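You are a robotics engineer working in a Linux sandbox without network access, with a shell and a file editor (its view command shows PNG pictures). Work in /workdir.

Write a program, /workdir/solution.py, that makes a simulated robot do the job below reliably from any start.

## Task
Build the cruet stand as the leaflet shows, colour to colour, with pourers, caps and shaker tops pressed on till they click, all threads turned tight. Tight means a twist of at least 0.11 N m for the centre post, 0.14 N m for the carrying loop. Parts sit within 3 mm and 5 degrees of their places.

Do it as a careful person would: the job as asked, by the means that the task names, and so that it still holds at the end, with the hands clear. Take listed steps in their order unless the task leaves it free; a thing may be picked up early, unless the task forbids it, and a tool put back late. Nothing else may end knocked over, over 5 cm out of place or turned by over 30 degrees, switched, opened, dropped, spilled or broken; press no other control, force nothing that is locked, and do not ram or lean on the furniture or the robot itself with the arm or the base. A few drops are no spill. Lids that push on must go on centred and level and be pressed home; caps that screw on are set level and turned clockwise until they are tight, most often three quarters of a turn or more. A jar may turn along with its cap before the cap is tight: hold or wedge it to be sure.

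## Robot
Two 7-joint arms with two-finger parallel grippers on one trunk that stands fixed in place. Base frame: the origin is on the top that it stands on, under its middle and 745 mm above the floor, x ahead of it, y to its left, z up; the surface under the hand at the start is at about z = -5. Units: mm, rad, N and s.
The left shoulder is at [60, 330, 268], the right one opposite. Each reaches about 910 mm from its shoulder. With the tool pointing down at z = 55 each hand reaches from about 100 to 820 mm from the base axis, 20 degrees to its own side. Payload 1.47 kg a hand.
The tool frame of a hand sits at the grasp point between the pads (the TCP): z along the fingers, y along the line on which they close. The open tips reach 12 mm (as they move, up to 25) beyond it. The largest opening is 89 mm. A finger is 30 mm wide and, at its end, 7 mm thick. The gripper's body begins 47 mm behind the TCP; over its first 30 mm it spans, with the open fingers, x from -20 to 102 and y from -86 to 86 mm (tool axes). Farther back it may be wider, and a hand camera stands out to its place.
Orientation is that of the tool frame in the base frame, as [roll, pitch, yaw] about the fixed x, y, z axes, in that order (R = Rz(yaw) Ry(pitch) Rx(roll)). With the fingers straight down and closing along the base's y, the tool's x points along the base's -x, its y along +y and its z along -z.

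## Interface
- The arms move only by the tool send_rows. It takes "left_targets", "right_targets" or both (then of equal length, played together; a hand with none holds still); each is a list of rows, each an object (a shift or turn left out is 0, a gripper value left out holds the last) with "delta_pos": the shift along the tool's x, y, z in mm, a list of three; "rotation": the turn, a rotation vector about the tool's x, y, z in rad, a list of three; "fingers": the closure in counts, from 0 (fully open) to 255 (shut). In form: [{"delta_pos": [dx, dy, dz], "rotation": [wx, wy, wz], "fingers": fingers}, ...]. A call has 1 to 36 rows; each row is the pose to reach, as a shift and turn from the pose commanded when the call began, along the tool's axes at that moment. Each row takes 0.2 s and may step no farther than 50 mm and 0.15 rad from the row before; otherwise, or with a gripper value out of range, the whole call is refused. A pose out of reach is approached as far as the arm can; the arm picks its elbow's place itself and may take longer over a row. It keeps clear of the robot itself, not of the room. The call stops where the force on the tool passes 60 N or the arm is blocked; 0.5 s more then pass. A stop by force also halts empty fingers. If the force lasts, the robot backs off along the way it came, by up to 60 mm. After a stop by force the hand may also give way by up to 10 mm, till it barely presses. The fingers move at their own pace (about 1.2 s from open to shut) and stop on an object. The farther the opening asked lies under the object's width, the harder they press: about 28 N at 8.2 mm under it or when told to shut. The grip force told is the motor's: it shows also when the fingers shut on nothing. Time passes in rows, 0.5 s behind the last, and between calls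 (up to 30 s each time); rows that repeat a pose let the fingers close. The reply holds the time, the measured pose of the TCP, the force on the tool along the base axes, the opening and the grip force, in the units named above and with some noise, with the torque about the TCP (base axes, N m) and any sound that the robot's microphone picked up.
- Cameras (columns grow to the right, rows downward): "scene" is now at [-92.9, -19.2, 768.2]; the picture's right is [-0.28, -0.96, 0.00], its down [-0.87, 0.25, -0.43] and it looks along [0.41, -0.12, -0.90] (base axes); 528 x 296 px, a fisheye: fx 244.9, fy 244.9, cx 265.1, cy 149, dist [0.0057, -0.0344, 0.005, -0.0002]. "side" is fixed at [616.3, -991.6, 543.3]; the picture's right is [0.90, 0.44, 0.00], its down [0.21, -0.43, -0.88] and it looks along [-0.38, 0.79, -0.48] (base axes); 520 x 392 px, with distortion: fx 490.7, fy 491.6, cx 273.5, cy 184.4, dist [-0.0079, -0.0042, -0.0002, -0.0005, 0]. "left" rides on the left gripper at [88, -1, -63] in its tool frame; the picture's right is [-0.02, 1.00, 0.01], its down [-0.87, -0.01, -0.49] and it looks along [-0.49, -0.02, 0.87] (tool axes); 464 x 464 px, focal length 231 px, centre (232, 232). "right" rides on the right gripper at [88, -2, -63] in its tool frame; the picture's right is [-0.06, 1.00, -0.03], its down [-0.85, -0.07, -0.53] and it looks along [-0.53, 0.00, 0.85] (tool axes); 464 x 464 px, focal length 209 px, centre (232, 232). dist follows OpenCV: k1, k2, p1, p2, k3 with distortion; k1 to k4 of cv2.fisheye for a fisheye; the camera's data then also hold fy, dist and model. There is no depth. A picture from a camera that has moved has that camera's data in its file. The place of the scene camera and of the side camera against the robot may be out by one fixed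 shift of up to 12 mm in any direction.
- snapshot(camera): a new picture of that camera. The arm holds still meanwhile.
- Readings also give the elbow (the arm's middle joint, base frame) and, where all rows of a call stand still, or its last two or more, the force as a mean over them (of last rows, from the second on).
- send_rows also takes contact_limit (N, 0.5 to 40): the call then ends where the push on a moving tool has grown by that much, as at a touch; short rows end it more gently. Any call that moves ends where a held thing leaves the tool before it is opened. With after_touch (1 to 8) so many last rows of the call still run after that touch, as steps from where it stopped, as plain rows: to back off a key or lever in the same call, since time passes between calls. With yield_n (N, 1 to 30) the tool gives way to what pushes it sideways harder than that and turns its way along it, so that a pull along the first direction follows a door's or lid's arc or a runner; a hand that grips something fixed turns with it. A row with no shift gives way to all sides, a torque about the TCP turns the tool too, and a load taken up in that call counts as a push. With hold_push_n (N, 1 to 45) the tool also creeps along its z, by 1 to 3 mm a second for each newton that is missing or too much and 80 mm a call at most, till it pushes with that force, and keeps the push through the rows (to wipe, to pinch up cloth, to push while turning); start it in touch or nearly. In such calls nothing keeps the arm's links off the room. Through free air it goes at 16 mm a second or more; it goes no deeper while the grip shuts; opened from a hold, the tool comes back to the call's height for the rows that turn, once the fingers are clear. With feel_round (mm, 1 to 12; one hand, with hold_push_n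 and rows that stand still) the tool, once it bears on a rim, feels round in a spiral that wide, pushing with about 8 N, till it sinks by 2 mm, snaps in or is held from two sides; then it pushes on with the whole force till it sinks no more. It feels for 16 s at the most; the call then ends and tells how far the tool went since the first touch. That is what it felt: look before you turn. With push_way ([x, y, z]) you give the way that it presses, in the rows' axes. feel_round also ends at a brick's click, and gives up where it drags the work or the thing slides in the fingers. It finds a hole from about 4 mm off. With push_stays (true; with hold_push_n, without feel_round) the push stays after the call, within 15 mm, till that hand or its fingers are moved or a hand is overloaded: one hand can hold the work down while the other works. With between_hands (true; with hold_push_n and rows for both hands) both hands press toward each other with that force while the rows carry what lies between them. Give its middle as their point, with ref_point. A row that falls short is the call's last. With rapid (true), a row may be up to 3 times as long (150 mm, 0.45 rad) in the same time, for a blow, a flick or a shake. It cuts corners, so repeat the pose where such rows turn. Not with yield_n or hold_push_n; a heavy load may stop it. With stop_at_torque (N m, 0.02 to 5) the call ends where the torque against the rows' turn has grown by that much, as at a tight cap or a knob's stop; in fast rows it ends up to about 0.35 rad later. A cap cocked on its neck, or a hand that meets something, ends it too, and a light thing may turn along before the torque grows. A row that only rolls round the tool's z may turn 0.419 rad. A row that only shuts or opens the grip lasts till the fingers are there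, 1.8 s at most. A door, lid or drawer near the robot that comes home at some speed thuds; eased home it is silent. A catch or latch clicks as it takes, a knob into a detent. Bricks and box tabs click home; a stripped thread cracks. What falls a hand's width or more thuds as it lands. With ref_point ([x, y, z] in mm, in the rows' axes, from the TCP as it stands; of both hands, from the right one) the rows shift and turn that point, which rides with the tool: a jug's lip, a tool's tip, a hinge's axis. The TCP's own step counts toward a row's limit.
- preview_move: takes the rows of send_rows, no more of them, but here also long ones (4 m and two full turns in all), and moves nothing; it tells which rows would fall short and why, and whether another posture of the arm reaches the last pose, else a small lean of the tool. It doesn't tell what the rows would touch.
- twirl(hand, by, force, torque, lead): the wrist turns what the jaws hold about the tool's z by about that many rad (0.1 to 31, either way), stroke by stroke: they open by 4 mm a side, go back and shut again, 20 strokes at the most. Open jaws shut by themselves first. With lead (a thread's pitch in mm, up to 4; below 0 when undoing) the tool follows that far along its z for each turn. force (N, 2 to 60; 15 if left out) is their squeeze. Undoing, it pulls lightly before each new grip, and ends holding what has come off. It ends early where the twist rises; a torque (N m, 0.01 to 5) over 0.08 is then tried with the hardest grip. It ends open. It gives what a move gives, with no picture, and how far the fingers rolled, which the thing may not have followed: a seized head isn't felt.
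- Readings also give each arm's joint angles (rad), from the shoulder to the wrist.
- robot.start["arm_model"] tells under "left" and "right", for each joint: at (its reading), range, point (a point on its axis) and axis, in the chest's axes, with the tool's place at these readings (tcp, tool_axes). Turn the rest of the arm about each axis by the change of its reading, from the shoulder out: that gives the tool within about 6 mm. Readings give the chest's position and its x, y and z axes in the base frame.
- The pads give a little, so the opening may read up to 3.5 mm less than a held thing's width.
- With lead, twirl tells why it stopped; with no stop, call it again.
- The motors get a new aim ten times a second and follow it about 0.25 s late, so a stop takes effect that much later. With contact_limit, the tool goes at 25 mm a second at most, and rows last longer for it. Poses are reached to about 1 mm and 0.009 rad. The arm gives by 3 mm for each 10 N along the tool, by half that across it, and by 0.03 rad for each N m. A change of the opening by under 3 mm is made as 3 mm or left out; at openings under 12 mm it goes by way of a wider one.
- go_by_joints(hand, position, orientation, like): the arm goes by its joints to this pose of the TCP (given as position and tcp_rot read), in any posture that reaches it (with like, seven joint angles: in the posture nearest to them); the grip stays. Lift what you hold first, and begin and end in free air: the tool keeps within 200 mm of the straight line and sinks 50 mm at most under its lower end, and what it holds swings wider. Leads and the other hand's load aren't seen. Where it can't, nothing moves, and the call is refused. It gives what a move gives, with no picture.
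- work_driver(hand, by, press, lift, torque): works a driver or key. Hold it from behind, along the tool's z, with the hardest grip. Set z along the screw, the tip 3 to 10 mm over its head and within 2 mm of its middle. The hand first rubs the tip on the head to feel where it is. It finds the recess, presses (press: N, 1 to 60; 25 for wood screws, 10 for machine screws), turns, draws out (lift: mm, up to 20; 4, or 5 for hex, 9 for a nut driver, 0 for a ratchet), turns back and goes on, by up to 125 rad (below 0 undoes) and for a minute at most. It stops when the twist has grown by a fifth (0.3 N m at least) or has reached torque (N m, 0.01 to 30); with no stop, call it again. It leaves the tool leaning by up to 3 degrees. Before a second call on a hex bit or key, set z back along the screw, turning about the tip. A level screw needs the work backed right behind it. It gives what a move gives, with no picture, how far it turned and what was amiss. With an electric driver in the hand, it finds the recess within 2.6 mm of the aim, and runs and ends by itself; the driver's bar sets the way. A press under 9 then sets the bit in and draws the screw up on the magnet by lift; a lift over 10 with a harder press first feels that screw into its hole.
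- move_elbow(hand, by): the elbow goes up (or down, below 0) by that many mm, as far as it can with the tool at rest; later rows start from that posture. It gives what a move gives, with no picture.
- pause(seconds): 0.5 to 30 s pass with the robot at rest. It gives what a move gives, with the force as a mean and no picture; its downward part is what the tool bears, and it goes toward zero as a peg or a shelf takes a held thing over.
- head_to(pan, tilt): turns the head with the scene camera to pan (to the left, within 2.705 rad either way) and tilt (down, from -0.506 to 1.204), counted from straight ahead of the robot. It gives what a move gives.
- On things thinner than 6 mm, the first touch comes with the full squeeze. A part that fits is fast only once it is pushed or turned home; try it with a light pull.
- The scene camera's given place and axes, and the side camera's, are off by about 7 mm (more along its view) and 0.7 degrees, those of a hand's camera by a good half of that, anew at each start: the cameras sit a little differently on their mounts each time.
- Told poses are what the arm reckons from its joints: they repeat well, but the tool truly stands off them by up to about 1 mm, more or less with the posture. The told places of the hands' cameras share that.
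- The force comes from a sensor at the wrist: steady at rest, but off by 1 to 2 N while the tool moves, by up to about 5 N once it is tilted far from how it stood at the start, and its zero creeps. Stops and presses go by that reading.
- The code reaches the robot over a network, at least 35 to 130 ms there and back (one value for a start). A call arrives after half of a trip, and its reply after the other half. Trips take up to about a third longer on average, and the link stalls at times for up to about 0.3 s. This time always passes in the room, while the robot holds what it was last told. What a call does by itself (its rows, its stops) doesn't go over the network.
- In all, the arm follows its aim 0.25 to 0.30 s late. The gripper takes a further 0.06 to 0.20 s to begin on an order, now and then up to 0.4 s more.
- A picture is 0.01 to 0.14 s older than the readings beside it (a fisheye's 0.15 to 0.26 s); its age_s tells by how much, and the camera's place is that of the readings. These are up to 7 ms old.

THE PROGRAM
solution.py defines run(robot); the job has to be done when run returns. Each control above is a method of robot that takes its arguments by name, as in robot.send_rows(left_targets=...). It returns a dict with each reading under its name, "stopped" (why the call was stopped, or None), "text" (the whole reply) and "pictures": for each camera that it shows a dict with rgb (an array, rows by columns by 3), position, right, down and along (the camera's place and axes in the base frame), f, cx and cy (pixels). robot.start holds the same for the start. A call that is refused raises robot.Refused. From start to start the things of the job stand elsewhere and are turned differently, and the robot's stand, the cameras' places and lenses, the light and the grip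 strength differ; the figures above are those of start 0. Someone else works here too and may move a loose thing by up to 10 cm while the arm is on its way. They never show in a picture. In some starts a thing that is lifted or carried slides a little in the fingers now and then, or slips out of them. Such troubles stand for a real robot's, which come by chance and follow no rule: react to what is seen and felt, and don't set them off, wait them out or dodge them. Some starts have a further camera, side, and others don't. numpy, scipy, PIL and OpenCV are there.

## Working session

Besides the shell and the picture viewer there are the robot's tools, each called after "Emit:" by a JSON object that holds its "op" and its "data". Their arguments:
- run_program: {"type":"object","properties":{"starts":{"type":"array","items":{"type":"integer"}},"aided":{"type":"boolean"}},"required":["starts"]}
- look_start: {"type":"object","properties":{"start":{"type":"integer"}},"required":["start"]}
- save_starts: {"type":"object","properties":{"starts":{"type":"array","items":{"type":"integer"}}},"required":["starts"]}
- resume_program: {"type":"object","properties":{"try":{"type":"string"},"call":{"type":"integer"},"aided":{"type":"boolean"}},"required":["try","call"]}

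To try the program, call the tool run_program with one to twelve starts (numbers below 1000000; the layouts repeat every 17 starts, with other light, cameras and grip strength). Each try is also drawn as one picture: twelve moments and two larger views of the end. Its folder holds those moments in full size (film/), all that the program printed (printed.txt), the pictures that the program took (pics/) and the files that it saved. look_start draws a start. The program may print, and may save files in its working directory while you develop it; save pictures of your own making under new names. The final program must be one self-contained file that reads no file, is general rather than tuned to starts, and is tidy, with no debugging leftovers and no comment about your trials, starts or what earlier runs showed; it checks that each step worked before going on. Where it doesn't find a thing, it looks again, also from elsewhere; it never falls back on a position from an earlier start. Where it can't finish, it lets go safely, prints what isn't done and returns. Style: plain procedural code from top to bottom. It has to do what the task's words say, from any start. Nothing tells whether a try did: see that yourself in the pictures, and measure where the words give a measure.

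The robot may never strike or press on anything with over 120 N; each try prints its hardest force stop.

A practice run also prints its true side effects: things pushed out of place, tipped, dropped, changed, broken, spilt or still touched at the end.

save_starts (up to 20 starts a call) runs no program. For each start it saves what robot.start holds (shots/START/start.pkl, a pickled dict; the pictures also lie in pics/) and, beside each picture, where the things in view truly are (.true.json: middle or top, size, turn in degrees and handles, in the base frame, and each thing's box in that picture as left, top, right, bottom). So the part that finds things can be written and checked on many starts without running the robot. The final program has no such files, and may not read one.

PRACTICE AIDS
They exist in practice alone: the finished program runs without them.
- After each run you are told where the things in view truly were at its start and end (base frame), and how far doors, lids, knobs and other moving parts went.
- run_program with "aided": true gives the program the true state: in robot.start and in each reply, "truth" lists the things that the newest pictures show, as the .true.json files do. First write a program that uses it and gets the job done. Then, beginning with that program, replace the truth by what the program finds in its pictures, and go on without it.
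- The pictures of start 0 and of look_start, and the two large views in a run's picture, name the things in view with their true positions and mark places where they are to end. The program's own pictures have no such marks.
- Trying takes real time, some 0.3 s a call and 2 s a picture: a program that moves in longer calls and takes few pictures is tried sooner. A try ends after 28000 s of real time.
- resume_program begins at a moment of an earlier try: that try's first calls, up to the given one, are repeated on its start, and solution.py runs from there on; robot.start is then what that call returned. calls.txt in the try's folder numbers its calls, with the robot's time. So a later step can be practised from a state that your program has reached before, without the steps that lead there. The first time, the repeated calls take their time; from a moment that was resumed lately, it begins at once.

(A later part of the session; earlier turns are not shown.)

View /tmp/m.png

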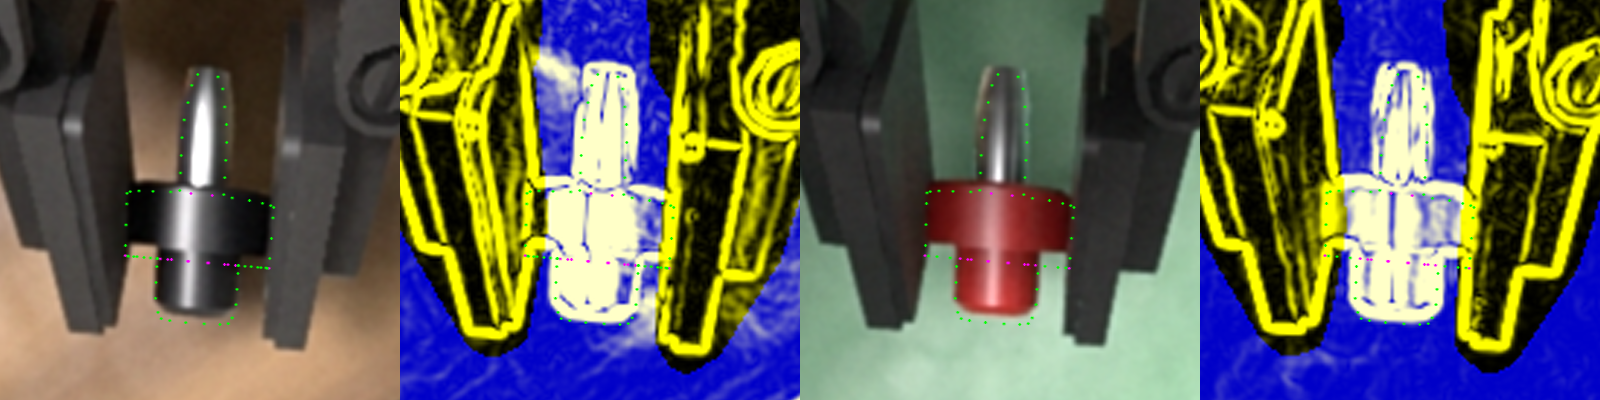

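```bash
cd /workdir; cd dev; cat build.sh; wc -l p*.py devlog.py; cat p1_head.py devlog.py p2_arm.py
```

```text
#!/bin/bash
# build.sh [last part]: concatenates the parts into ../solution.py
cd /workdir/dev
cat p1_head.py devlog.py p[2-8]_*.py > ../solution.py
printf '\n\n' >> ../solution.py
cat ${1:-p9_run.py} >> ../solution.py
python names.py ../solution.py
   44 p1_head.py
  369 p2_arm.py
   77 p3_eye.py
  111 p4_shape.py
  264 p5_parts.py
  203 p6_survey.py
  365 p7_grip.py
  312 p8_job.py
  108 p9_run.py
   28 devlog.py
 1881 total
"""Builds the cruet stand in the leaflet's order.

The hand cameras find the parts and are calibrated on the wells of the base. Each part is measured
from close by, taken with a grip that also suits its place, set there by touch, and then checked.
Lengths are in mm, angles in rad and forces in N; places are in the robot's base frame.
"""
from functools import lru_cache

import cv2
import numpy as np
from scipy.sparse.csgraph import dijkstra
from scipy.spatial.transform import Rotation as Rot

HANDS = ('left', 'right')
UP = np.array([0.0, 0.0, 1.0])

# All that is known in this run: the robot, its last readings, the parts and what stands around.
W = {}


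def unit(v):
    v = np.asarray(v, float)
    return v / (np.linalg.norm(v, axis=-1, keepdims=True) + 1e-12)


def turn(axis, angle):
    return Rot.from_rotvec(unit(axis) * angle).as_matrix()


def heading(angle):
    return np.array([np.cos(angle), np.sin(angle), 0.0])


def bearing(v):
    return np.arctan2(v[1], v[0])


def wrap(angle):
    return (angle + np.pi) % (2 * np.pi) - np.pi


def tool_axes(yaw, tilt=0.0):
    """Fingers down and the camera on the side of yaw; a tilt over 0 raises the camera's side."""
    return turn(UP, yaw) @ turn([0, 1, 0], -tilt) @ np.diag([1.0, -1.0, -1.0])


import time as _time, sys as _sys, pickle as _pickle, copy as _copy  # DEV
np.set_printoptions(suppress=True, linewidth=250, precision=2)  # DEV
_LOG = {'n': 0, 't0': _time.time()}  # DEV


def log(*a):  # DEV
    if 'f' not in _LOG:  # DEV
        _LOG['f'] = open('log.txt', 'w')  # DEV
    a = [round(float(x), 2) if isinstance(x, (float, np.floating)) else x for x in a]  # DEV
    print('[%.1f %d]' % (W.get('reply', {}).get('t', 0), _time.time() - _LOG['t0']), *a, file=_LOG['f'], flush=True)  # DEV


def log_reply(hand, r, aim):  # DEV
    skip = ('t:', 'left_', 'right_', 'chest', 'head ', 'stops so far', 'left joints allow', 'right joints allow')  # DEV
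    p, R = tool_pose(hand)  # DEV
    log('   .', hand, p, 'e', None if aim is None else p - aim[0], 'F', force(hand), 'T', np.array(r[hand + '_wrist_torque']), 'w', opening(hand), r[hand + '_grip_force'], *[l for l in r['text'].split('\n') if not l.startswith(skip)])  # DEV


def keep(view, picture, truth=None):  # DEV
    _LOG['n'] += 1  # DEV
    view['n'] = _LOG['n']  # DEV
    state = {k: W[k] for k in W if k not in ('robot', 'reply', 'arm', 'views')}  # DEV
    state['reply'] = {k: v for k, v in W['reply'].items() if k not in ('pictures', 'text', 'arm_model')}  # DEV
    with open('views.pkl', 'ab') as f:  # DEV
        _pickle.dump(dict(hand=view['hand'], picture={k: v for k, v in picture.items() if k != 'rgb'}, state=state, truth=truth), f)  # DEV
    log('   snap', _LOG['n'], view['hand'])  # DEV


# ---------------------------------------------------------------- kinematics

def load_arms(start):
    chest = np.array(start['chest position'], float)
    for hand in HANDS:
        model = start['arm_model'][hand]
        axis = unit(model['axis'])
        W['arm'][hand] = dict(
            at=np.array(model['at']), low=np.array(model['range'])[:, 0], high=np.array(model['range'])[:, 1],
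            point=np.array(model['point']) + chest, axis=axis, cross=[np.cross(np.eye(3), a) for a in axis],
            tcp=np.array(model['tcp']) + chest, axes=Rot.from_matrix(np.array(model['tool_axes']).T).as_matrix())


def forward(hand, q):
    """For rows of joint angles: the TCP, the tool's axes, and a point and the axis of each joint."""
    arm, q = W['arm'][hand], np.atleast_2d(q)
    R, shift = np.tile(np.eye(3), (len(q), 1, 1)), np.zeros((len(q), 3))
    points, axes = np.zeros((len(q), 7, 3)), np.zeros((len(q), 7, 3))
    for j in range(7):
        points[:, j] = R @ arm['point'][j] + shift
        axes[:, j] = R @ arm['axis'][j]
        K, angle = arm['cross'][j], (q[:, j] - arm['at'][j])[:, None, None]
        R = R @ (np.eye(3) + np.sin(angle) * K + (1 - np.cos(angle)) * (K @ K))
        shift = points[:, j] - R @ arm['point'][j]
    return R @ arm['tcp'] + shift, R @ arm['axes'], points, axes


EASY_POSTURE = np.array([0, -0.2, 0, 2.1, 0, 1.2, 0])
EASY_WEIGHT = np.array([0.3, 0.6, 0.7, 0.3, 0.45, 0.35, 0.15])


def inverse(hand, p, R, q, steps, relax=0):
    """Joint angles near q for tool poses. The first `relax` steps also draw toward an easy posture."""
    arm, q = W['arm'][hand], np.atleast_2d(q).copy()
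    for step in range(steps):
        tcp, axes, points, joint_axes = forward(hand, q)
        error = np.hstack([(p - tcp) / 250, Rot.from_matrix(R @ axes.transpose(0, 2, 1)).as_rotvec()])
        J = np.concatenate([np.cross(joint_axes, tcp[:, None] - points) / 250, joint_axes], 2)
        pull = np.zeros_like(q)
        if step < relax:
            pull = 0.5 * (np.clip(q, arm['low'] + 0.4, arm['high'] - 0.4) - q) + 0.15 * EASY_WEIGHT ** 2 * (EASY_POSTURE - q)
        rest = error - np.einsum('njk,nj->nk', J, pull)
        dq = pull + (J @ np.linalg.solve(J.transpose(0, 2, 1) @ J + 1e-3 * np.eye(6), rest[:, :, None]))[:, :, 0]
< truncated lines 187-206 >
..."""Balls (x, y, z, radius) that fill the hand, in its tool frame; those of the fingers come first."""
    tip, balls = tip_reach(width), []
    for side in (-1, 1):
        balls += [(x, side * (width / 2 + 3.5), tip - z, 3.5) for x in (-12, -4, 4, 12) for z in (3, 12, 23, 35)]
        balls += [(x, side * (width / 2 + 9), tip - z, 5) for x in (-5, 5) for z in (18, 32)]
    for side in (-1, 1):
        balls += [(0, side * (width / 2 + 12), tip - 47, 14), (0, side * (width / 2 + 26), tip - 61, 13),
                  (0, side * (56 + 0.25 * width), -33 - 0.38 * width, 13)]
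    for z in (-56, -74, -94, -116, -138):
        back, front = -12 + 0.16 * (z + 56), 21 - 0.08 * (z + 56)
        balls += [(x, y, z, 12) for x in (back, front) for y in (-43, -26, -9, 9, 26, 43)]
        balls += [(4, y, z, 12) for y in ((-43, -26, -9, 9, 26, 43) if z == -56 else (-43, 43))]
    balls += [(x, y, z, 9) for x in (-51, -38) for y in (-16, 0, 16) for z in (-88, -101, -114)]
    balls += [(93, 0, -79, 27), (72, 0, -97, 12), (52, 0, -111, 12), (0, 45, -165, 14), (0, -45, -165, 14)]
    balls += [(0, 0, z, 46) for z in (-165, -200, -235, -268)]
    return np.array(balls, float)


FINGER_BALLS = 40


def arm_balls(points, axes):
    """Balls round the links from the shoulder to the wrist, for rows of joint points and axes."""
    shoulder, upper, elbow, wrist = points[:, 1], points[:, 2], points[:, 3], points[:, 5]
    middles = [shoulder, (shoulder + upper) / 2, (upper + elbow) / 2, elbow + 95 * axes[:, 3]]
    middles += [elbow + t * (wrist - elbow) for t in (0.25, 0.5, 0.75, 1.0)]
    return np.stack(middles, 1), np.array([95.0, 85, 105, 55, 100, 85, 70, 68])


def block(middle, half, radius=0.0, axes=np.eye(3)):
    """An obstacle: a box whose edges along its z are rounded by radius, so also a cylinder."""
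    return dict(middle=np.array(middle, float), half=np.array(half, float), radius=radius, axes=axes)


def block_distance(b, X):
    d = np.abs((X - b['middle']) @ b['axes']) - b['half']
    x, y, z = d[..., 0], d[..., 1], d[..., 2]
    flat = np.hypot(np.maximum(x, 0), np.maximum(y, 0)) + np.minimum(np.maximum(x, y), 0) - b['radius']
    return np.hypot(np.maximum(flat, 0), np.maximum(z, 0)) + np.minimum(np.maximum(flat, z), 0)


def gaps(X, radii, blocks):
    """The free space round each ball, up to 40 mm."""
    gap = np.full(X.shape[:-1], 40.0)
    middle = X.mean(-2)
    extent = (np.linalg.norm(X - middle[:, None], axis=-1) + radii).max(-1)
    for b in blocks:
        near = block_distance(b, middle) < extent + 40
        if near.any():
            gap[near] = np.minimum(gap[near], block_distance(b, X[near]) - radii)
    return gap


def tool_gaps(p, R, balls, blocks):
    return gaps(balls[:, :3] @ R.transpose(0, 2, 1) + p[:, None], balls[:, 3], blocks)


def robot_blocks():
    blocks = [block([0, 0, 30], [0, 0, 45], 56), block([0, 0, 105], [78, 26, 22]), block([-35, 0, 450], [45, 0, 380], 30)]
    for hand in HANDS:
        x, y, z = W['arm'][hand]['point'][0]
        blocks += [block([x, y, z / 2], [0, 0, z / 2], 56), block([x, y, 0], [0, 0, 12], 65)]
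    return blocks


def foot_gaps(hand, p, R):
    """The robot doesn't let a hand, counted as fully open, into a zone round its arm's foot: the free space toward that."""
    balls = hand_balls(89)[[0, 12, 20, 32, 41, 42, 44, 45, -9]]
    X = balls[:, :3] @ R.transpose(0, 2, 1) + p[:, None] - W['arm'][hand]['point'][0] * [1, 1, 0]
    return (np.minimum(np.linalg.norm(X - 60 * UP, axis=2) - 86, np.hypot(X[..., 0], X[..., 1]) - 66) - balls[:, 3]).min(1)


def posture_gaps(hand, q, blocks, other_q):
    """The least free space of an arm's links, and of its hand toward the robot's own arms."""
    tcp, axes, *pivots = forward(hand, q)
    links, radii = arm_balls(*pivots)
    gap = gaps(links[:, 2:], radii[2:], blocks).min(1)
    spine = np.array([[0, 0, 0], [0, 0, -90], [90, 0, -80], [0, 0, -170], [0, 0, -260.0]])
    spine_radii = np.array([45.0, 68, 25, 48, 48])
    own = np.concatenate([links, spine @ axes.transpose(0, 2, 1) + tcp[:, None]], 1)
    radii = np.r_[radii, spine_radii]
    gap = np.minimum(gap, (np.linalg.norm(own[:, 7:] - own[:, :1], axis=2) - radii[7:] - 80).min(1))
    tcp, axes, *pivots = forward(other_hand(hand), other_q)
    other = np.vstack([arm_balls(*pivots)[0][0], spine @ axes[0].T + tcp])
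    between = np.linalg.norm(own[:, :, None] - other, axis=3) - np.r_[radii[:-5], spine_radii + [20, 20, 40, 20, 20]][:, None] - radii
    return np.minimum(gap, between.min((1, 2)))


# ---------------------------------------------------------------- moving

def other_hand(hand):
    return HANDS[1 - HANDS.index(hand)]


def joints(hand):
    return np.array(W['reply'][hand + '_joint angles'], float)


def opening(hand):
    return W['reply'][hand + '_width']


def force(hand):
    return np.array(W['reply'][hand + '_contact_force'], float)


def tool_pose(hand):
    reply = W['reply']
    return np.array(reply[hand + '_position'], float), Rot.from_euler('xyz', reply[hand + '_tcp_rot']).as_matrix()


def take_reply(hand, reply, aim):
    """Keeps the readings, and the pose that the next rows count from."""
    W['reply'] = reply
    W['clicked'] |= any(line.startswith('heard') and ('snap' in line or 'click' in line) for line in reply['text'].split('\n'))
    W['aim'][hand] = tool_pose(hand) if aim is None or reply['stopped'] or 'out of reach' in reply['text'] else aim
    log_reply(hand, reply, aim)  # DEV
    return reply


def rows_along(hand, poses, step, swing=0.14):
    """Rows that lead through the poses in straight lines."""
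    p0, R0 = W['aim'][hand]
    rows, (p1, R1) = [], (p0, R0)
    for p, R in poses:
        w = Rot.from_matrix(R1.T @ R).as_rotvec()
        count = int(max(1, np.ceil(np.linalg.norm(p - p1) / step), np.ceil(np.linalg.norm(w) / swing)))
        for t in np.arange(1, count + 1) / count:
            rotation = Rot.from_matrix(R0.T @ R1) * Rot.from_rotvec(t * w)
            rows.append(dict(delta_pos=(R0.T @ (p1 + t * (p - p1) - p0)).tolist(), rotation=rotation.as_rotvec().tolist()))
        p1, R1 = p, R
    return rows


def slide(hand, p, R=None, step=40.0, swing=0.14, **options):
    """Moves the tool in a straight line."""
    R = W['aim'][hand][1] if R is None else R
    step = max(step, np.linalg.norm(p - W['aim'][hand][0]) / 35)
    rows = rows_along(hand, [(p, R)], step, swing)
    return take_reply(hand, W['robot'].send_rows(**{hand + '_targets': rows}, **options), (np.array(p), R))


def feel_to(hand, p, R, limit, step=5.0):
    """Moves the tool in a straight line till it bears on something. Gives how far it stays short."""
    way, short = unit(p - W['aim'][hand][0]), np.inf
    for _ in range(6):
        stopped = slide(hand, p, R, step, contact_limit=limit)['stopped']
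        before, short = short, (p - tool_pose(hand)[0]) @ way
        if not stopped or before - short < 1:
            break
    return short


def set_opening(hand, width):
    if abs(opening(hand) - width) < 1.5:
        return
    counts = int(np.clip(round(255 * (1 - width / 89.0)), 0, 255))
    take_reply(hand, W['robot'].send_rows(**{hand + '_targets': [dict(fingers=counts)]}), W['aim'][hand])


def clearance(hand, q, balls, blocks):
    """The free space of an arm and its hand in each of some postures."""
    tcp, axes = forward(hand, q)[:2]
    gap = np.minimum(tool_gaps(tcp, axes, balls, blocks).min(1), 15 + posture_gaps(hand, q, blocks, joints(other_hand(hand))))
    return np.where(foot_gaps(hand, tcp, axes) < -2, -40, gap)


def leg_cost(hand, q0, q1, balls, blocks, first, last):
    """What a straight way in the joints costs beyond its time. On a route's first and last leg, a gap may open from a narrow end."""
    q = np.linspace(q0, q1, int(np.abs(q1 - q0).max() / 0.04) + 4)
    gap, opened = clearance(hand, q, balls, blocks), 2.0 * np.arange(len(q)) - 4
    least = np.where(first & (gap > gap[0] + opened) | last & (gap > gap[-1] + opened[::-1]), 40, gap).min()
    tcp = forward(hand, q)[0]
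    # A part is carried low where that can be done.
    height = np.maximum(tcp[:, 2] - (200 if hand in W['held'] else 460), 0).sum()
    return np.inf if least < 5 else 0.4 * max(22 - least, 0) + 3e-4 * height + 0.002 * np.linalg.norm(np.diff(tcp, axis=0), axis=1).sum()


def raised(hand, q):
    """Postures with the tool higher up, drawn back, or nearer to the arm's foot, as far as the arm can follow."""
    tcp, axes = forward(hand, q)[:2]
    inward, found = unit((W['arm'][hand]['point'][0] - tcp[0]) * [1, 1, 0]), []
    for way, steps in ((UP, (70, 140, 210)), (-axes[0, :, 2], (50, 110)), (inward + UP, (100, 200))):
        via = q
        for step in steps:
            via, ok = inverse(hand, tcp + step * way, axes, via, 8)
            if not ok[0] or tcp[0, 2] + step > 470:
                break
            found.append(via[0])
    return found


def midway(hand, q0, q1):
    """Postures between two others, with the tool at several heights on an arc round the arm's foot."""
    foot, found = W['arm'][hand]['point'][0] * [1, 1, 0], []
    ends = forward(hand, np.array([q0, q1]))[0] - foot
    for t in (0.3, 0.5, 0.7):
        seed = q0 + t * (q1 - q0)
        axes = forward(hand, seed)[1][0]
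        radius = max(np.hypot(ends[:, 0], ends[:, 1]) @ [1 - t, t], 290)
        place = foot + radius * heading(np.clip(bearing(ends.T) @ [1 - t, t], -1.1, 1.1))
        upright = Rot.align_vectors([-UP], [axes[:, 2]])[0].as_matrix() @ axes
        places = place + np.tile([180, 260, 380], 2)[:, None] * UP
        q, ok = inverse(hand, places, np.repeat([axes, upright], 3, 0), np.tile(seed, (6, 1)), 14)
        found += list(q[ok])
    return found


def swing_to(hand, q):
    """One straight way in the joints, in pieces short enough for the robot to take it as it is."""
    way = np.linspace(joints(hand), q, 21)
    tcp, axes = forward(hand, way)[:2]
    bulge = np.linalg.norm(tcp - np.linspace(tcp[0], tcp[-1], 21), axis=1).max()
    tips_load = hand in W['held'] and (axes[:, 2] @ axes[0, 2]).min() < np.cos(0.65)
    if bulge > 150 or tips_load or tcp[:, 2].min() < min(tcp[0, 2], tcp[-1, 2]) - 35:
        return swing_to(hand, way[10]) and swing_to(hand, q)
    try:
        reply = W['robot'].go_by_joints(hand=hand, position=tcp[-1].tolist(), like=q.tolist(),
                                        orientation=Rot.from_matrix(axes[-1]).as_euler('xyz').tolist())
    except W['robot'].Refused:
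        log('refused', hand, q, joints(hand), _sys.exc_info()[1])  # DEV
        return False
    W['trail'][hand] = [way[0]] + W['trail'][hand][:5]
    return not take_reply(hand, reply, (tcp[-1], axes[-1]))['stopped']


def travel(hand, q):
    """Takes the arm to a posture on the cheapest route that keeps it, and what it holds, clear of all else."""
    blocks, q0 = obstacles(), joints(hand)
    balls = np.vstack([hand_balls(opening(hand)), held_balls(hand)])
    rest = np.r_[W['park'][hand][:6], (q0[6] + q[6]) / 2]
    vias = np.array(raised(hand, q0) + raised(hand, q) + midway(hand, q0, q) + W['trail'][hand] + [rest])
    nodes = np.vstack([q0, q, vias[clearance(hand, vias, balls, blocks) > 5]])
    time = np.abs(nodes[:, None] - nodes).max(2) + 0.7
    extra = np.full(time.shape, np.nan)
    while True:
        # A leg is only checked once it lies on the best route so far.
        before, route = dijkstra(time + np.where(np.isnan(extra), 1.5, extra), indices=0, return_predecessors=True)[1], [1]
        while before[route[0]] >= 0:
            route.insert(0, before[route[0]])
        if route[0] != 0:
            log('no route', hand, q0, q)  # DEV
            return False
        unchecked = [(a, b) for a, b in zip(route, route[1:]) if np.isnan(extra[a, b])]
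        if not unchecked:
            return all(swing_to(hand, nodes[k]) for k in route[1:])
        a, b = unchecked[0] if unchecked[-1][1] != 1 else unchecked[-1]
        extra[a, b] = extra[b, a] = leg_cost(hand, nodes[a], nodes[b], balls, blocks, a == 0, b == 1)


def choose_parks(y):
    """Postures in which the hands wait, high up and out of the way of work at y."""
    for hand in HANDS:
        x, side, _ = W['arm'][hand]['point'][0]
        place = np.array([x, side, 450]) + 280 * heading(np.clip(y / 300, -0.6, 0.6) * (y * side > 0))
        W['park'][hand] = inverse(hand, place, tool_axes(0), EASY_POSTURE, 30, relax=20)[0][0]


def park(hand):
    q = np.r_[W['park'][hand][:6], np.clip(joints(hand)[6], -2, 2)]
    if np.abs(joints(hand) - q)[:6].max() < 0.05 or travel(hand, q):
        return True
    p, R = W['aim'][hand]
    return p[2] < 350 and feel_to(hand, p + 60 * UP, R, 8) < 50 and travel(hand, q)


def find_postures(hand, p, R, blocks, coming_from):
    """For paths of tool poses (paths x poses): the best joint angles at the first pose, and their cost.

    The cost is infinite where the arm can't follow a path."""
    count, length = p.shape[:2]
    wrist = p[:, -1] - 247 * R[:, -1, :, 2] - W['arm'][hand]['point'][0]
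    toward = np.arctan2(wrist[:, 1], wrist[:, 0]) * W['arm'][hand]['axis'][0, 2]
    seeds = np.array([[0, -0.2, 0, 2.1, 0, 1.2, 0], [0.8, -0.5, -0.8, 2.4, -0.6, 1.2, 0], [-0.8, -0.5, 0.8, 2.4, 0.6, 1.2, 0],
                      [0, 0.2, 0, 2.1, 2.0, 0.6, -2], [0, 0.2, 0, 2.1, -2.0, 0.6, 2]])
    index = np.repeat(np.arange(count), len(seeds))
    q = np.tile(seeds, (count, 1))
    q[:, 0] += toward[index]
    q, ok = inverse(hand, p[index, -1], R[index, -1], q, 24, relax=19)
    cost = np.zeros(len(q))
    for k in range(length - 1, -1, -1):
        q, index, cost = q[ok], index[ok], cost[ok]
        if not len(q):
            return np.zeros((count, 7)), np.full(count, np.inf)
        before = q
        q, ok = inverse(hand, p[index, k], R[index, k], q, 6)
        gap = posture_gaps(hand, q, blocks, W['park'][other_hand(hand)])
        ok &= (gap > 0) & (foot_gaps(hand, p[index, k], R[index, k]) > 0) & (np.abs(q - before)[:, :6].max(1) < 0.7)
        strain = (((q - EASY_POSTURE) * EASY_WEIGHT) ** 2).sum(1) + 12 * np.maximum(0.3 - joint_room(hand, q), 0) + 3 * (q[:, 5] < 0.1)
        cost = np.maximum(cost, strain + 0.06 * (40 - gap) + 8 * np.maximum(0.7 - q[:, 3], 0) + 20 * np.maximum(q[:, 3] - 2.85, 0))
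    cost = np.where(ok, cost + 0.3 * (np.abs(q - coming_from) * [1, 1, 1, 1, 2, 2, 1]).max(1), np.inf)
    best_q, best = np.zeros((count, 7)), np.full(count, np.inf)
    order = np.argsort(-cost)
    best_q[index[order]], best[index[order]] = q[order], cost[order]
    return best_q, best


def begin(robot):
    W.clear()
    W.update(robot=robot, reply=robot.start, arm={}, aim={}, park={}, held={}, parts={}, mounted=[], done=[], fixtures=[], cloths=[], tried=[],
             clicked=False, mount={hand: np.zeros(6) for hand in HANDS}, trail={hand: [] for hand in HANDS})
    load_arms(robot.start)
    for hand in HANDS:
        W['aim'][hand] = tool_pose(hand)
    choose_parks(0)
```

```bash
cd /workdir/dev; sed -n 40,68p p2_arm.py; cat p3_eye.py p4_shape.py
```

```text
        J = np.concatenate([np.cross(joint_axes, tcp[:, None] - points) / 250, joint_axes], 2)
        pull = np.zeros_like(q)
        if step < relax:
            pull = 0.5 * (np.clip(q, arm['low'] + 0.4, arm['high'] - 0.4) - q) + 0.15 * EASY_WEIGHT ** 2 * (EASY_POSTURE - q)
        rest = error - np.einsum('njk,nj->nk', J, pull)
        dq = pull + (J @ np.linalg.solve(J.transpose(0, 2, 1) @ J + 1e-3 * np.eye(6), rest[:, :, None]))[:, :, 0]
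        q += dq / np.maximum(1, np.abs(dq).max(1) / 0.6)[:, None]
        if relax:
            q[:, ::2] = wrap(q[:, ::2])
    return q, (np.linalg.norm(error, axis=1) < 4e-3) & (joint_room(hand, q) > 0.04)


def joint_room(hand, q):
    arm = W['arm'][hand]
    return np.minimum(q - arm['low'], arm['high'] - q).min(-1)


# ---------------------------------------------------------------- clearance

def tip_reach(width):
    """How far the finger tips stand beyond the TCP at an opening."""
    return np.sqrt(55.0 ** 2 - (width / 2 - 9.0) ** 2) - 30.0


def hand_balls(width):
    """Balls (x, y, z, radius) that fill the hand, in its tool frame; those of the fingers come first."""
    tip, balls = tip_reach(width), []
    for side in (-1, 1):
        balls += [(x, side * (width / 2 + 3.5), tip - z, 3.5) for x in (-12, -4, 4, 12) for z in (3, 12, 23, 35)]


# ---------------------------------------------------------------- pictures

def camera(view):
    """The place and the axes of a view's camera, corrected by how it sits on its mount."""
    mount = W['mount'][view['hand']]
    return view['place'] + view['axes'] @ mount[:3], view['axes'] @ Rot.from_rotvec(mount[3:]).as_matrix()


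def project(view, X):
    eye, axes = camera(view)
    d = (X - eye) @ axes
    return d[..., :2] / np.maximum(d[..., 2:], 1.0) * view['f'] + view['centre']


def sample(image, pixels):
    """The image's values at the pixels; 0 outside of it."""
    flat = pixels.reshape(-1, 2).astype(np.float32)
    rows = np.pad(flat, ((0, 1000 - len(flat) % 1000), (0, 0))).reshape(-1, 1000, 2)
    values = cv2.remap(image, np.clip(rows, -9, 9000), None, cv2.INTER_LINEAR)
    return values.reshape((-1,) + image.shape[2:])[:len(flat)].reshape(pixels.shape[:-1] + image.shape[2:])


BALL = unit(np.random.default_rng(0).normal(size=(100, 3)))


def cover(view, mask, balls):
    """Clears the mask where the hull of some balls (x, y, z, radius) stands in the picture."""
    eye, axes = camera(view)
    X = (balls[:, None, :3] + balls[:, None, 3:] * BALL).reshape(-1, 3)
    X = X[(X - eye) @ axes[:, 2] > 10]
    if len(X) > 2:
        cv2.fillConvexPoly(mask, cv2.convexHull(project(view, X).astype(np.int32)), 0)


def edge_field(rgb):
    """The edges of a picture as vectors of twice their normal's angle, 1 long where an edge is plain."""
    level = 8 * (cv2.GaussianBlur(rgb.mean(2), (0, 0), 2)[..., None] + 20)
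    gx, gy = cv2.Sobel(rgb, -1, 1, 0) / level, cv2.Sobel(rgb, -1, 0, 1) / level
    field = np.dstack([(gx * gx - gy * gy).mean(2), (2 * gx * gy).mean(2)])
    power = (gx * gx + gy * gy).mean(2)
    return cv2.GaussianBlur(field / (power[..., None] + 0.04 ** 2), (0, 0), 0.7)


def snap(hand):
    """A new view of a hand's camera. Its mask `clear` leaves out what the robot itself hides."""
    reply = W['robot'].snapshot(camera=hand)
    picture = reply['pictures'][hand]
    rgb = cv2.GaussianBlur(np.asarray(picture['rgb'], np.float32), (0, 0), 0.7)
    view = dict(hand=hand, place=np.array(picture['position'], float), f=picture['f'], rgb=rgb,
                axes=Rot.from_matrix(np.c_[picture['right'], picture['down'], picture['along']]).as_matrix(),
                centre=np.array([picture['cx'], picture['cy']]) - 0.5, clear=np.zeros(rgb.shape[:2], np.float32))
    view['clear'][4:-4, 4:-4] = 1
    (p, R), balls = tool_pose(hand), hand_balls(opening(hand))
    for group in (balls[:20], balls[20:40], balls[40:43], balls[43:46], balls[46:64]):
        cover(view, view['clear'], np.c_[group[:, :3] @ R.T + p, 1.25 * group[:, 3] + 1])
    view['edges'] = edges = edge_field(rgb)
    view['corners'] = cv2.GaussianBlur(np.linalg.norm(edges, axis=2), (0, 0), 6) - np.linalg.norm(cv2.GaussianBlur(edges, (0, 0), 6), axis=2)
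    view['albedo'] = rgb / (2 * cv2.medianBlur(rgb.mean(2).astype(np.uint8), 101)[..., None].astype(np.float32) + 1)
    keep(view, picture, reply.get('truth'))  # DEV
    return view


# For each colour: its hue and how far that may stray (degrees), and the saturation at which it begins.
HUES = dict(blue=(220, 25, 0.3), orange=(22, 11, 0.4), green=(132, 25, 0.25), yellow=(46, 11, 0.4), red=(1, 12, 0.4))


def likeness(rgb, colour):
    """How well pixels (1 is white) match a colour, from 0 to 1."""
    hue, saturation, value = cv2.cvtColor(np.float32(rgb).reshape(1, -1, 3), cv2.COLOR_RGB2HSV)[0].T
    if colour == 'black':
        match = np.clip((0.5 - value) / 0.2, 0, 1) * np.clip((0.6 - saturation) / 0.25, 0, 1)
    else:
        middle, stray, least = HUES[colour]
        match = np.exp(-0.5 * (((hue - middle + 180) % 360 - 180) / stray) ** 2) * np.clip((saturation - least) / 0.2, 0, 1)
    return match.reshape(np.shape(rgb)[:-1])


# ---------------------------------------------------------------- shapes

def solid(profile, at=(0, 0, 0), axis=UP):
    """A turned body. Its profile is a polygon of (radius, height), counterclockwise."""
    profile = np.array(profile, float)
    mask = np.zeros((int(4 * profile[:, 1].max()) + 9, int(4 * profile[:, 0].max()) + 5), np.uint8)
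    cv2.fillPoly(mask, [np.round((profile + [0, 1]) * 64).astype(np.int32)], 1, shift=4)
    return dict(profile=profile, at=np.array(at, float), axis=np.array(axis, float), mask=cv2.erode(mask, np.ones((3, 3))) > 0)


def tube(inner, outer, height, **place):
    return solid([(inner, 0), (outer, 0), (outer, height), (inner, height)], **place)


def inside(shape, X):
    hit = np.zeros(X.shape[:-1], bool)
    for s in shape:
        d = X - s['at']
        z = d @ s['axis']
        r = np.sqrt(np.maximum((d * d).sum(-1) - z * z, 0))
        rows, columns = s['mask'].shape
        hit |= s['mask'][np.clip(np.round(4 * z + 4).astype(int), 0, rows - 1), np.minimum(np.round(4 * r).astype(int), columns - 1)]
    return hit


def contours(s, eye):
    """Points on the rims and on the sides of a turned body as seen from eye, with their tangents."""
    a, profile = s['axis'], s['profile']
    height = (eye - s['at']) @ a
    u = eye - s['at'] - height * a + 1e-6
    distance, u = np.linalg.norm(u), unit(u)
    v = np.cross(a, u)
    sides = np.roll(profile, -1, 0) - profile
    normals = unit(np.c_[sides[:, 1], -sides[:, 0]])
    points, tangents = [], []
    for i, ((r, z), (dr, dz)) in enumerate(zip(profile, sides)):
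        angle = (np.arange(int(2 * r)) + 0.5) * 2 * np.pi / max(int(2 * r), 1)
        faces = [(distance * np.cos(angle) - r) * n[0] + (height - z) * n[1] > 0 for n in (normals[i - 1], normals[i])]
        angle = angle[(faces[0] != faces[1]) | (faces[0] & (normals[i - 1] @ normals[i] < 0.5))]
        out = np.cos(angle)[:, None] * u + np.sin(angle)[:, None] * v
        points.append(r * out + z * a)
        tangents.append(np.cross(a, out))
        cosine = (r + (height - z) * dr / dz) / distance if dz and r else 1
        for sign in (-1, 1) if abs(cosine) < 1 else ():
            out = cosine * u + sign * np.sqrt(1 - cosine ** 2) * v
            count = int(np.hypot(dr, dz) / 3 + 0.5)
            t = (np.arange(count)[:, None] + 0.5) / max(count, 1)
            points.append((r + t * dr) * out + (z + t * dz) * a)
            tangents.append(np.tile(unit(dr * out + dz * a), (count, 1)))
    return np.vstack(points) + s['at'], np.vstack(tangents)


def outline(shape, eye):
    """The edges of a shape that show from eye: points, tangents, and which lie against the background."""
    X, T = (np.vstack(rows) for rows in zip(*(contours(s, eye) for s in shape)))
    ray, steps = unit(eye - X)[:, None], np.r_[1:12, 12:60:2, 60:150:5][:, None]
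    shown = ~inside(shape, X[:, None] + ray * steps).any(1)
    X, T, ray = X[shown], T[shown], ray[shown]
    across = 0.8 * unit(np.cross(T, ray[:, 0]))
    behind = [inside(shape, Y[:, None] + ray * np.r_[-steps, [[0]], steps]).any(1) for Y in (X + across, X - across)]
    return X, T, behind[0] != behind[1]


def find_edges(view, image, X, T, reach):
    """For outline points: how a shift moves each across its edge, the way to that edge, and a weight."""
    across = unit(np.cross(T, camera(view)[0] - X))
    pixel = project(view, X)
    normal = unit(project(view, X + 0.1 * T) - pixel) @ [[0, 1], [-1, 0]]
    gain = ((project(view, X + 0.1 * across) - pixel) * normal).sum(1) * 10
    t = np.arange(-reach - 1, reach + 1.01, 0.25)
    values = sample(image, pixel[:, None] + normal[:, None] * t[:, None])
    slope, t = np.linalg.norm(values[:, 6:] - values[:, :-6], axis=2), t[3:-3]
    peak = np.argmax(slope * np.exp(-0.5 * (t / reach) ** 2), 1)
    top = slope[np.arange(len(X)), peak]
    share = np.maximum(slope - 0.6 * top[:, None], 0) * (np.abs(t - t[peak, None]) < 1.3) + 1e-9
    weight = top ** 2 / (top ** 2 + 100) * (sample(view['clear'], pixel) > 0.99)
    return across * gain[:, None], (share * t).sum(1) / share.sum(1), weight


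def fit(shape, p, R, views, spread, grey=1.0, mount_spread=1e-4, reaches=(4, 3, 2, 1.5, 1.5)):
    """Moves a shape till its outline lies on the edges in the views; also gives the share that does.

    spread tells how far it may shift along, and turn about, the base's axes. grey is the weight of
    brightness against colour. With mount_spread 1 the cameras' mounts are fitted along with it."""
    images = [view['rgb'] - (1 - grey) * view['rgb'].mean(2, keepdims=True) for view in views]
    stiffness = 0.25 / np.r_[spread, mount_spread * np.tile([4, 4, 5, 0.008, 0.008, 0.008], 2)] ** 2
    moved, share = np.r_[np.zeros(6), W['mount']['left'], W['mount']['right']] * (mount_spread == 1), 0.0
    for reach in reaches if views else ():
        rows, ways, weights, counts = [], [], [], []
        for view, image in zip(views, images):
            eye = camera(view)[0]
            X, T, outer = outline(shape, (eye - p) @ R)
            X, T = X @ R.T + p, T @ R.T
            shift, way, weight = find_edges(view, image, X, T, reach)
            mounts = [np.hstack([shift @ view['axes'], np.cross(X - eye, shift) @ view['axes']]) * -(view['hand'] == hand) for hand in HANDS]
            rows.append(np.hstack([shift, np.cross(X - p, shift)] + mounts))
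            ways.append(way)
            weights.append(weight * np.where(outer, 1, 0.4))
            counts.append(outer & (weight > 0))
        J, way, weight, counted = np.vstack(rows), np.hstack(ways), np.hstack(weights), np.hstack(counts)
        step = np.zeros(18)
        for _ in range(6):
            trust = weight / (1 + ((way - J @ step) / (0.35 * reach)) ** 2)
            step = np.linalg.solve(J.T @ (J * trust[:, None]) + np.diag(stiffness), J.T @ (trust * way) - stiffness * moved)
        moved += step
        p, R, share = p + step[:3], Rot.from_rotvec(step[3:6]).as_matrix() @ R, trust[counted].sum() / (counted.sum() + 10)
        W['mount']['left'] += step[6:12]
        W['mount']['right'] += step[12:]
    return p, R, share
```

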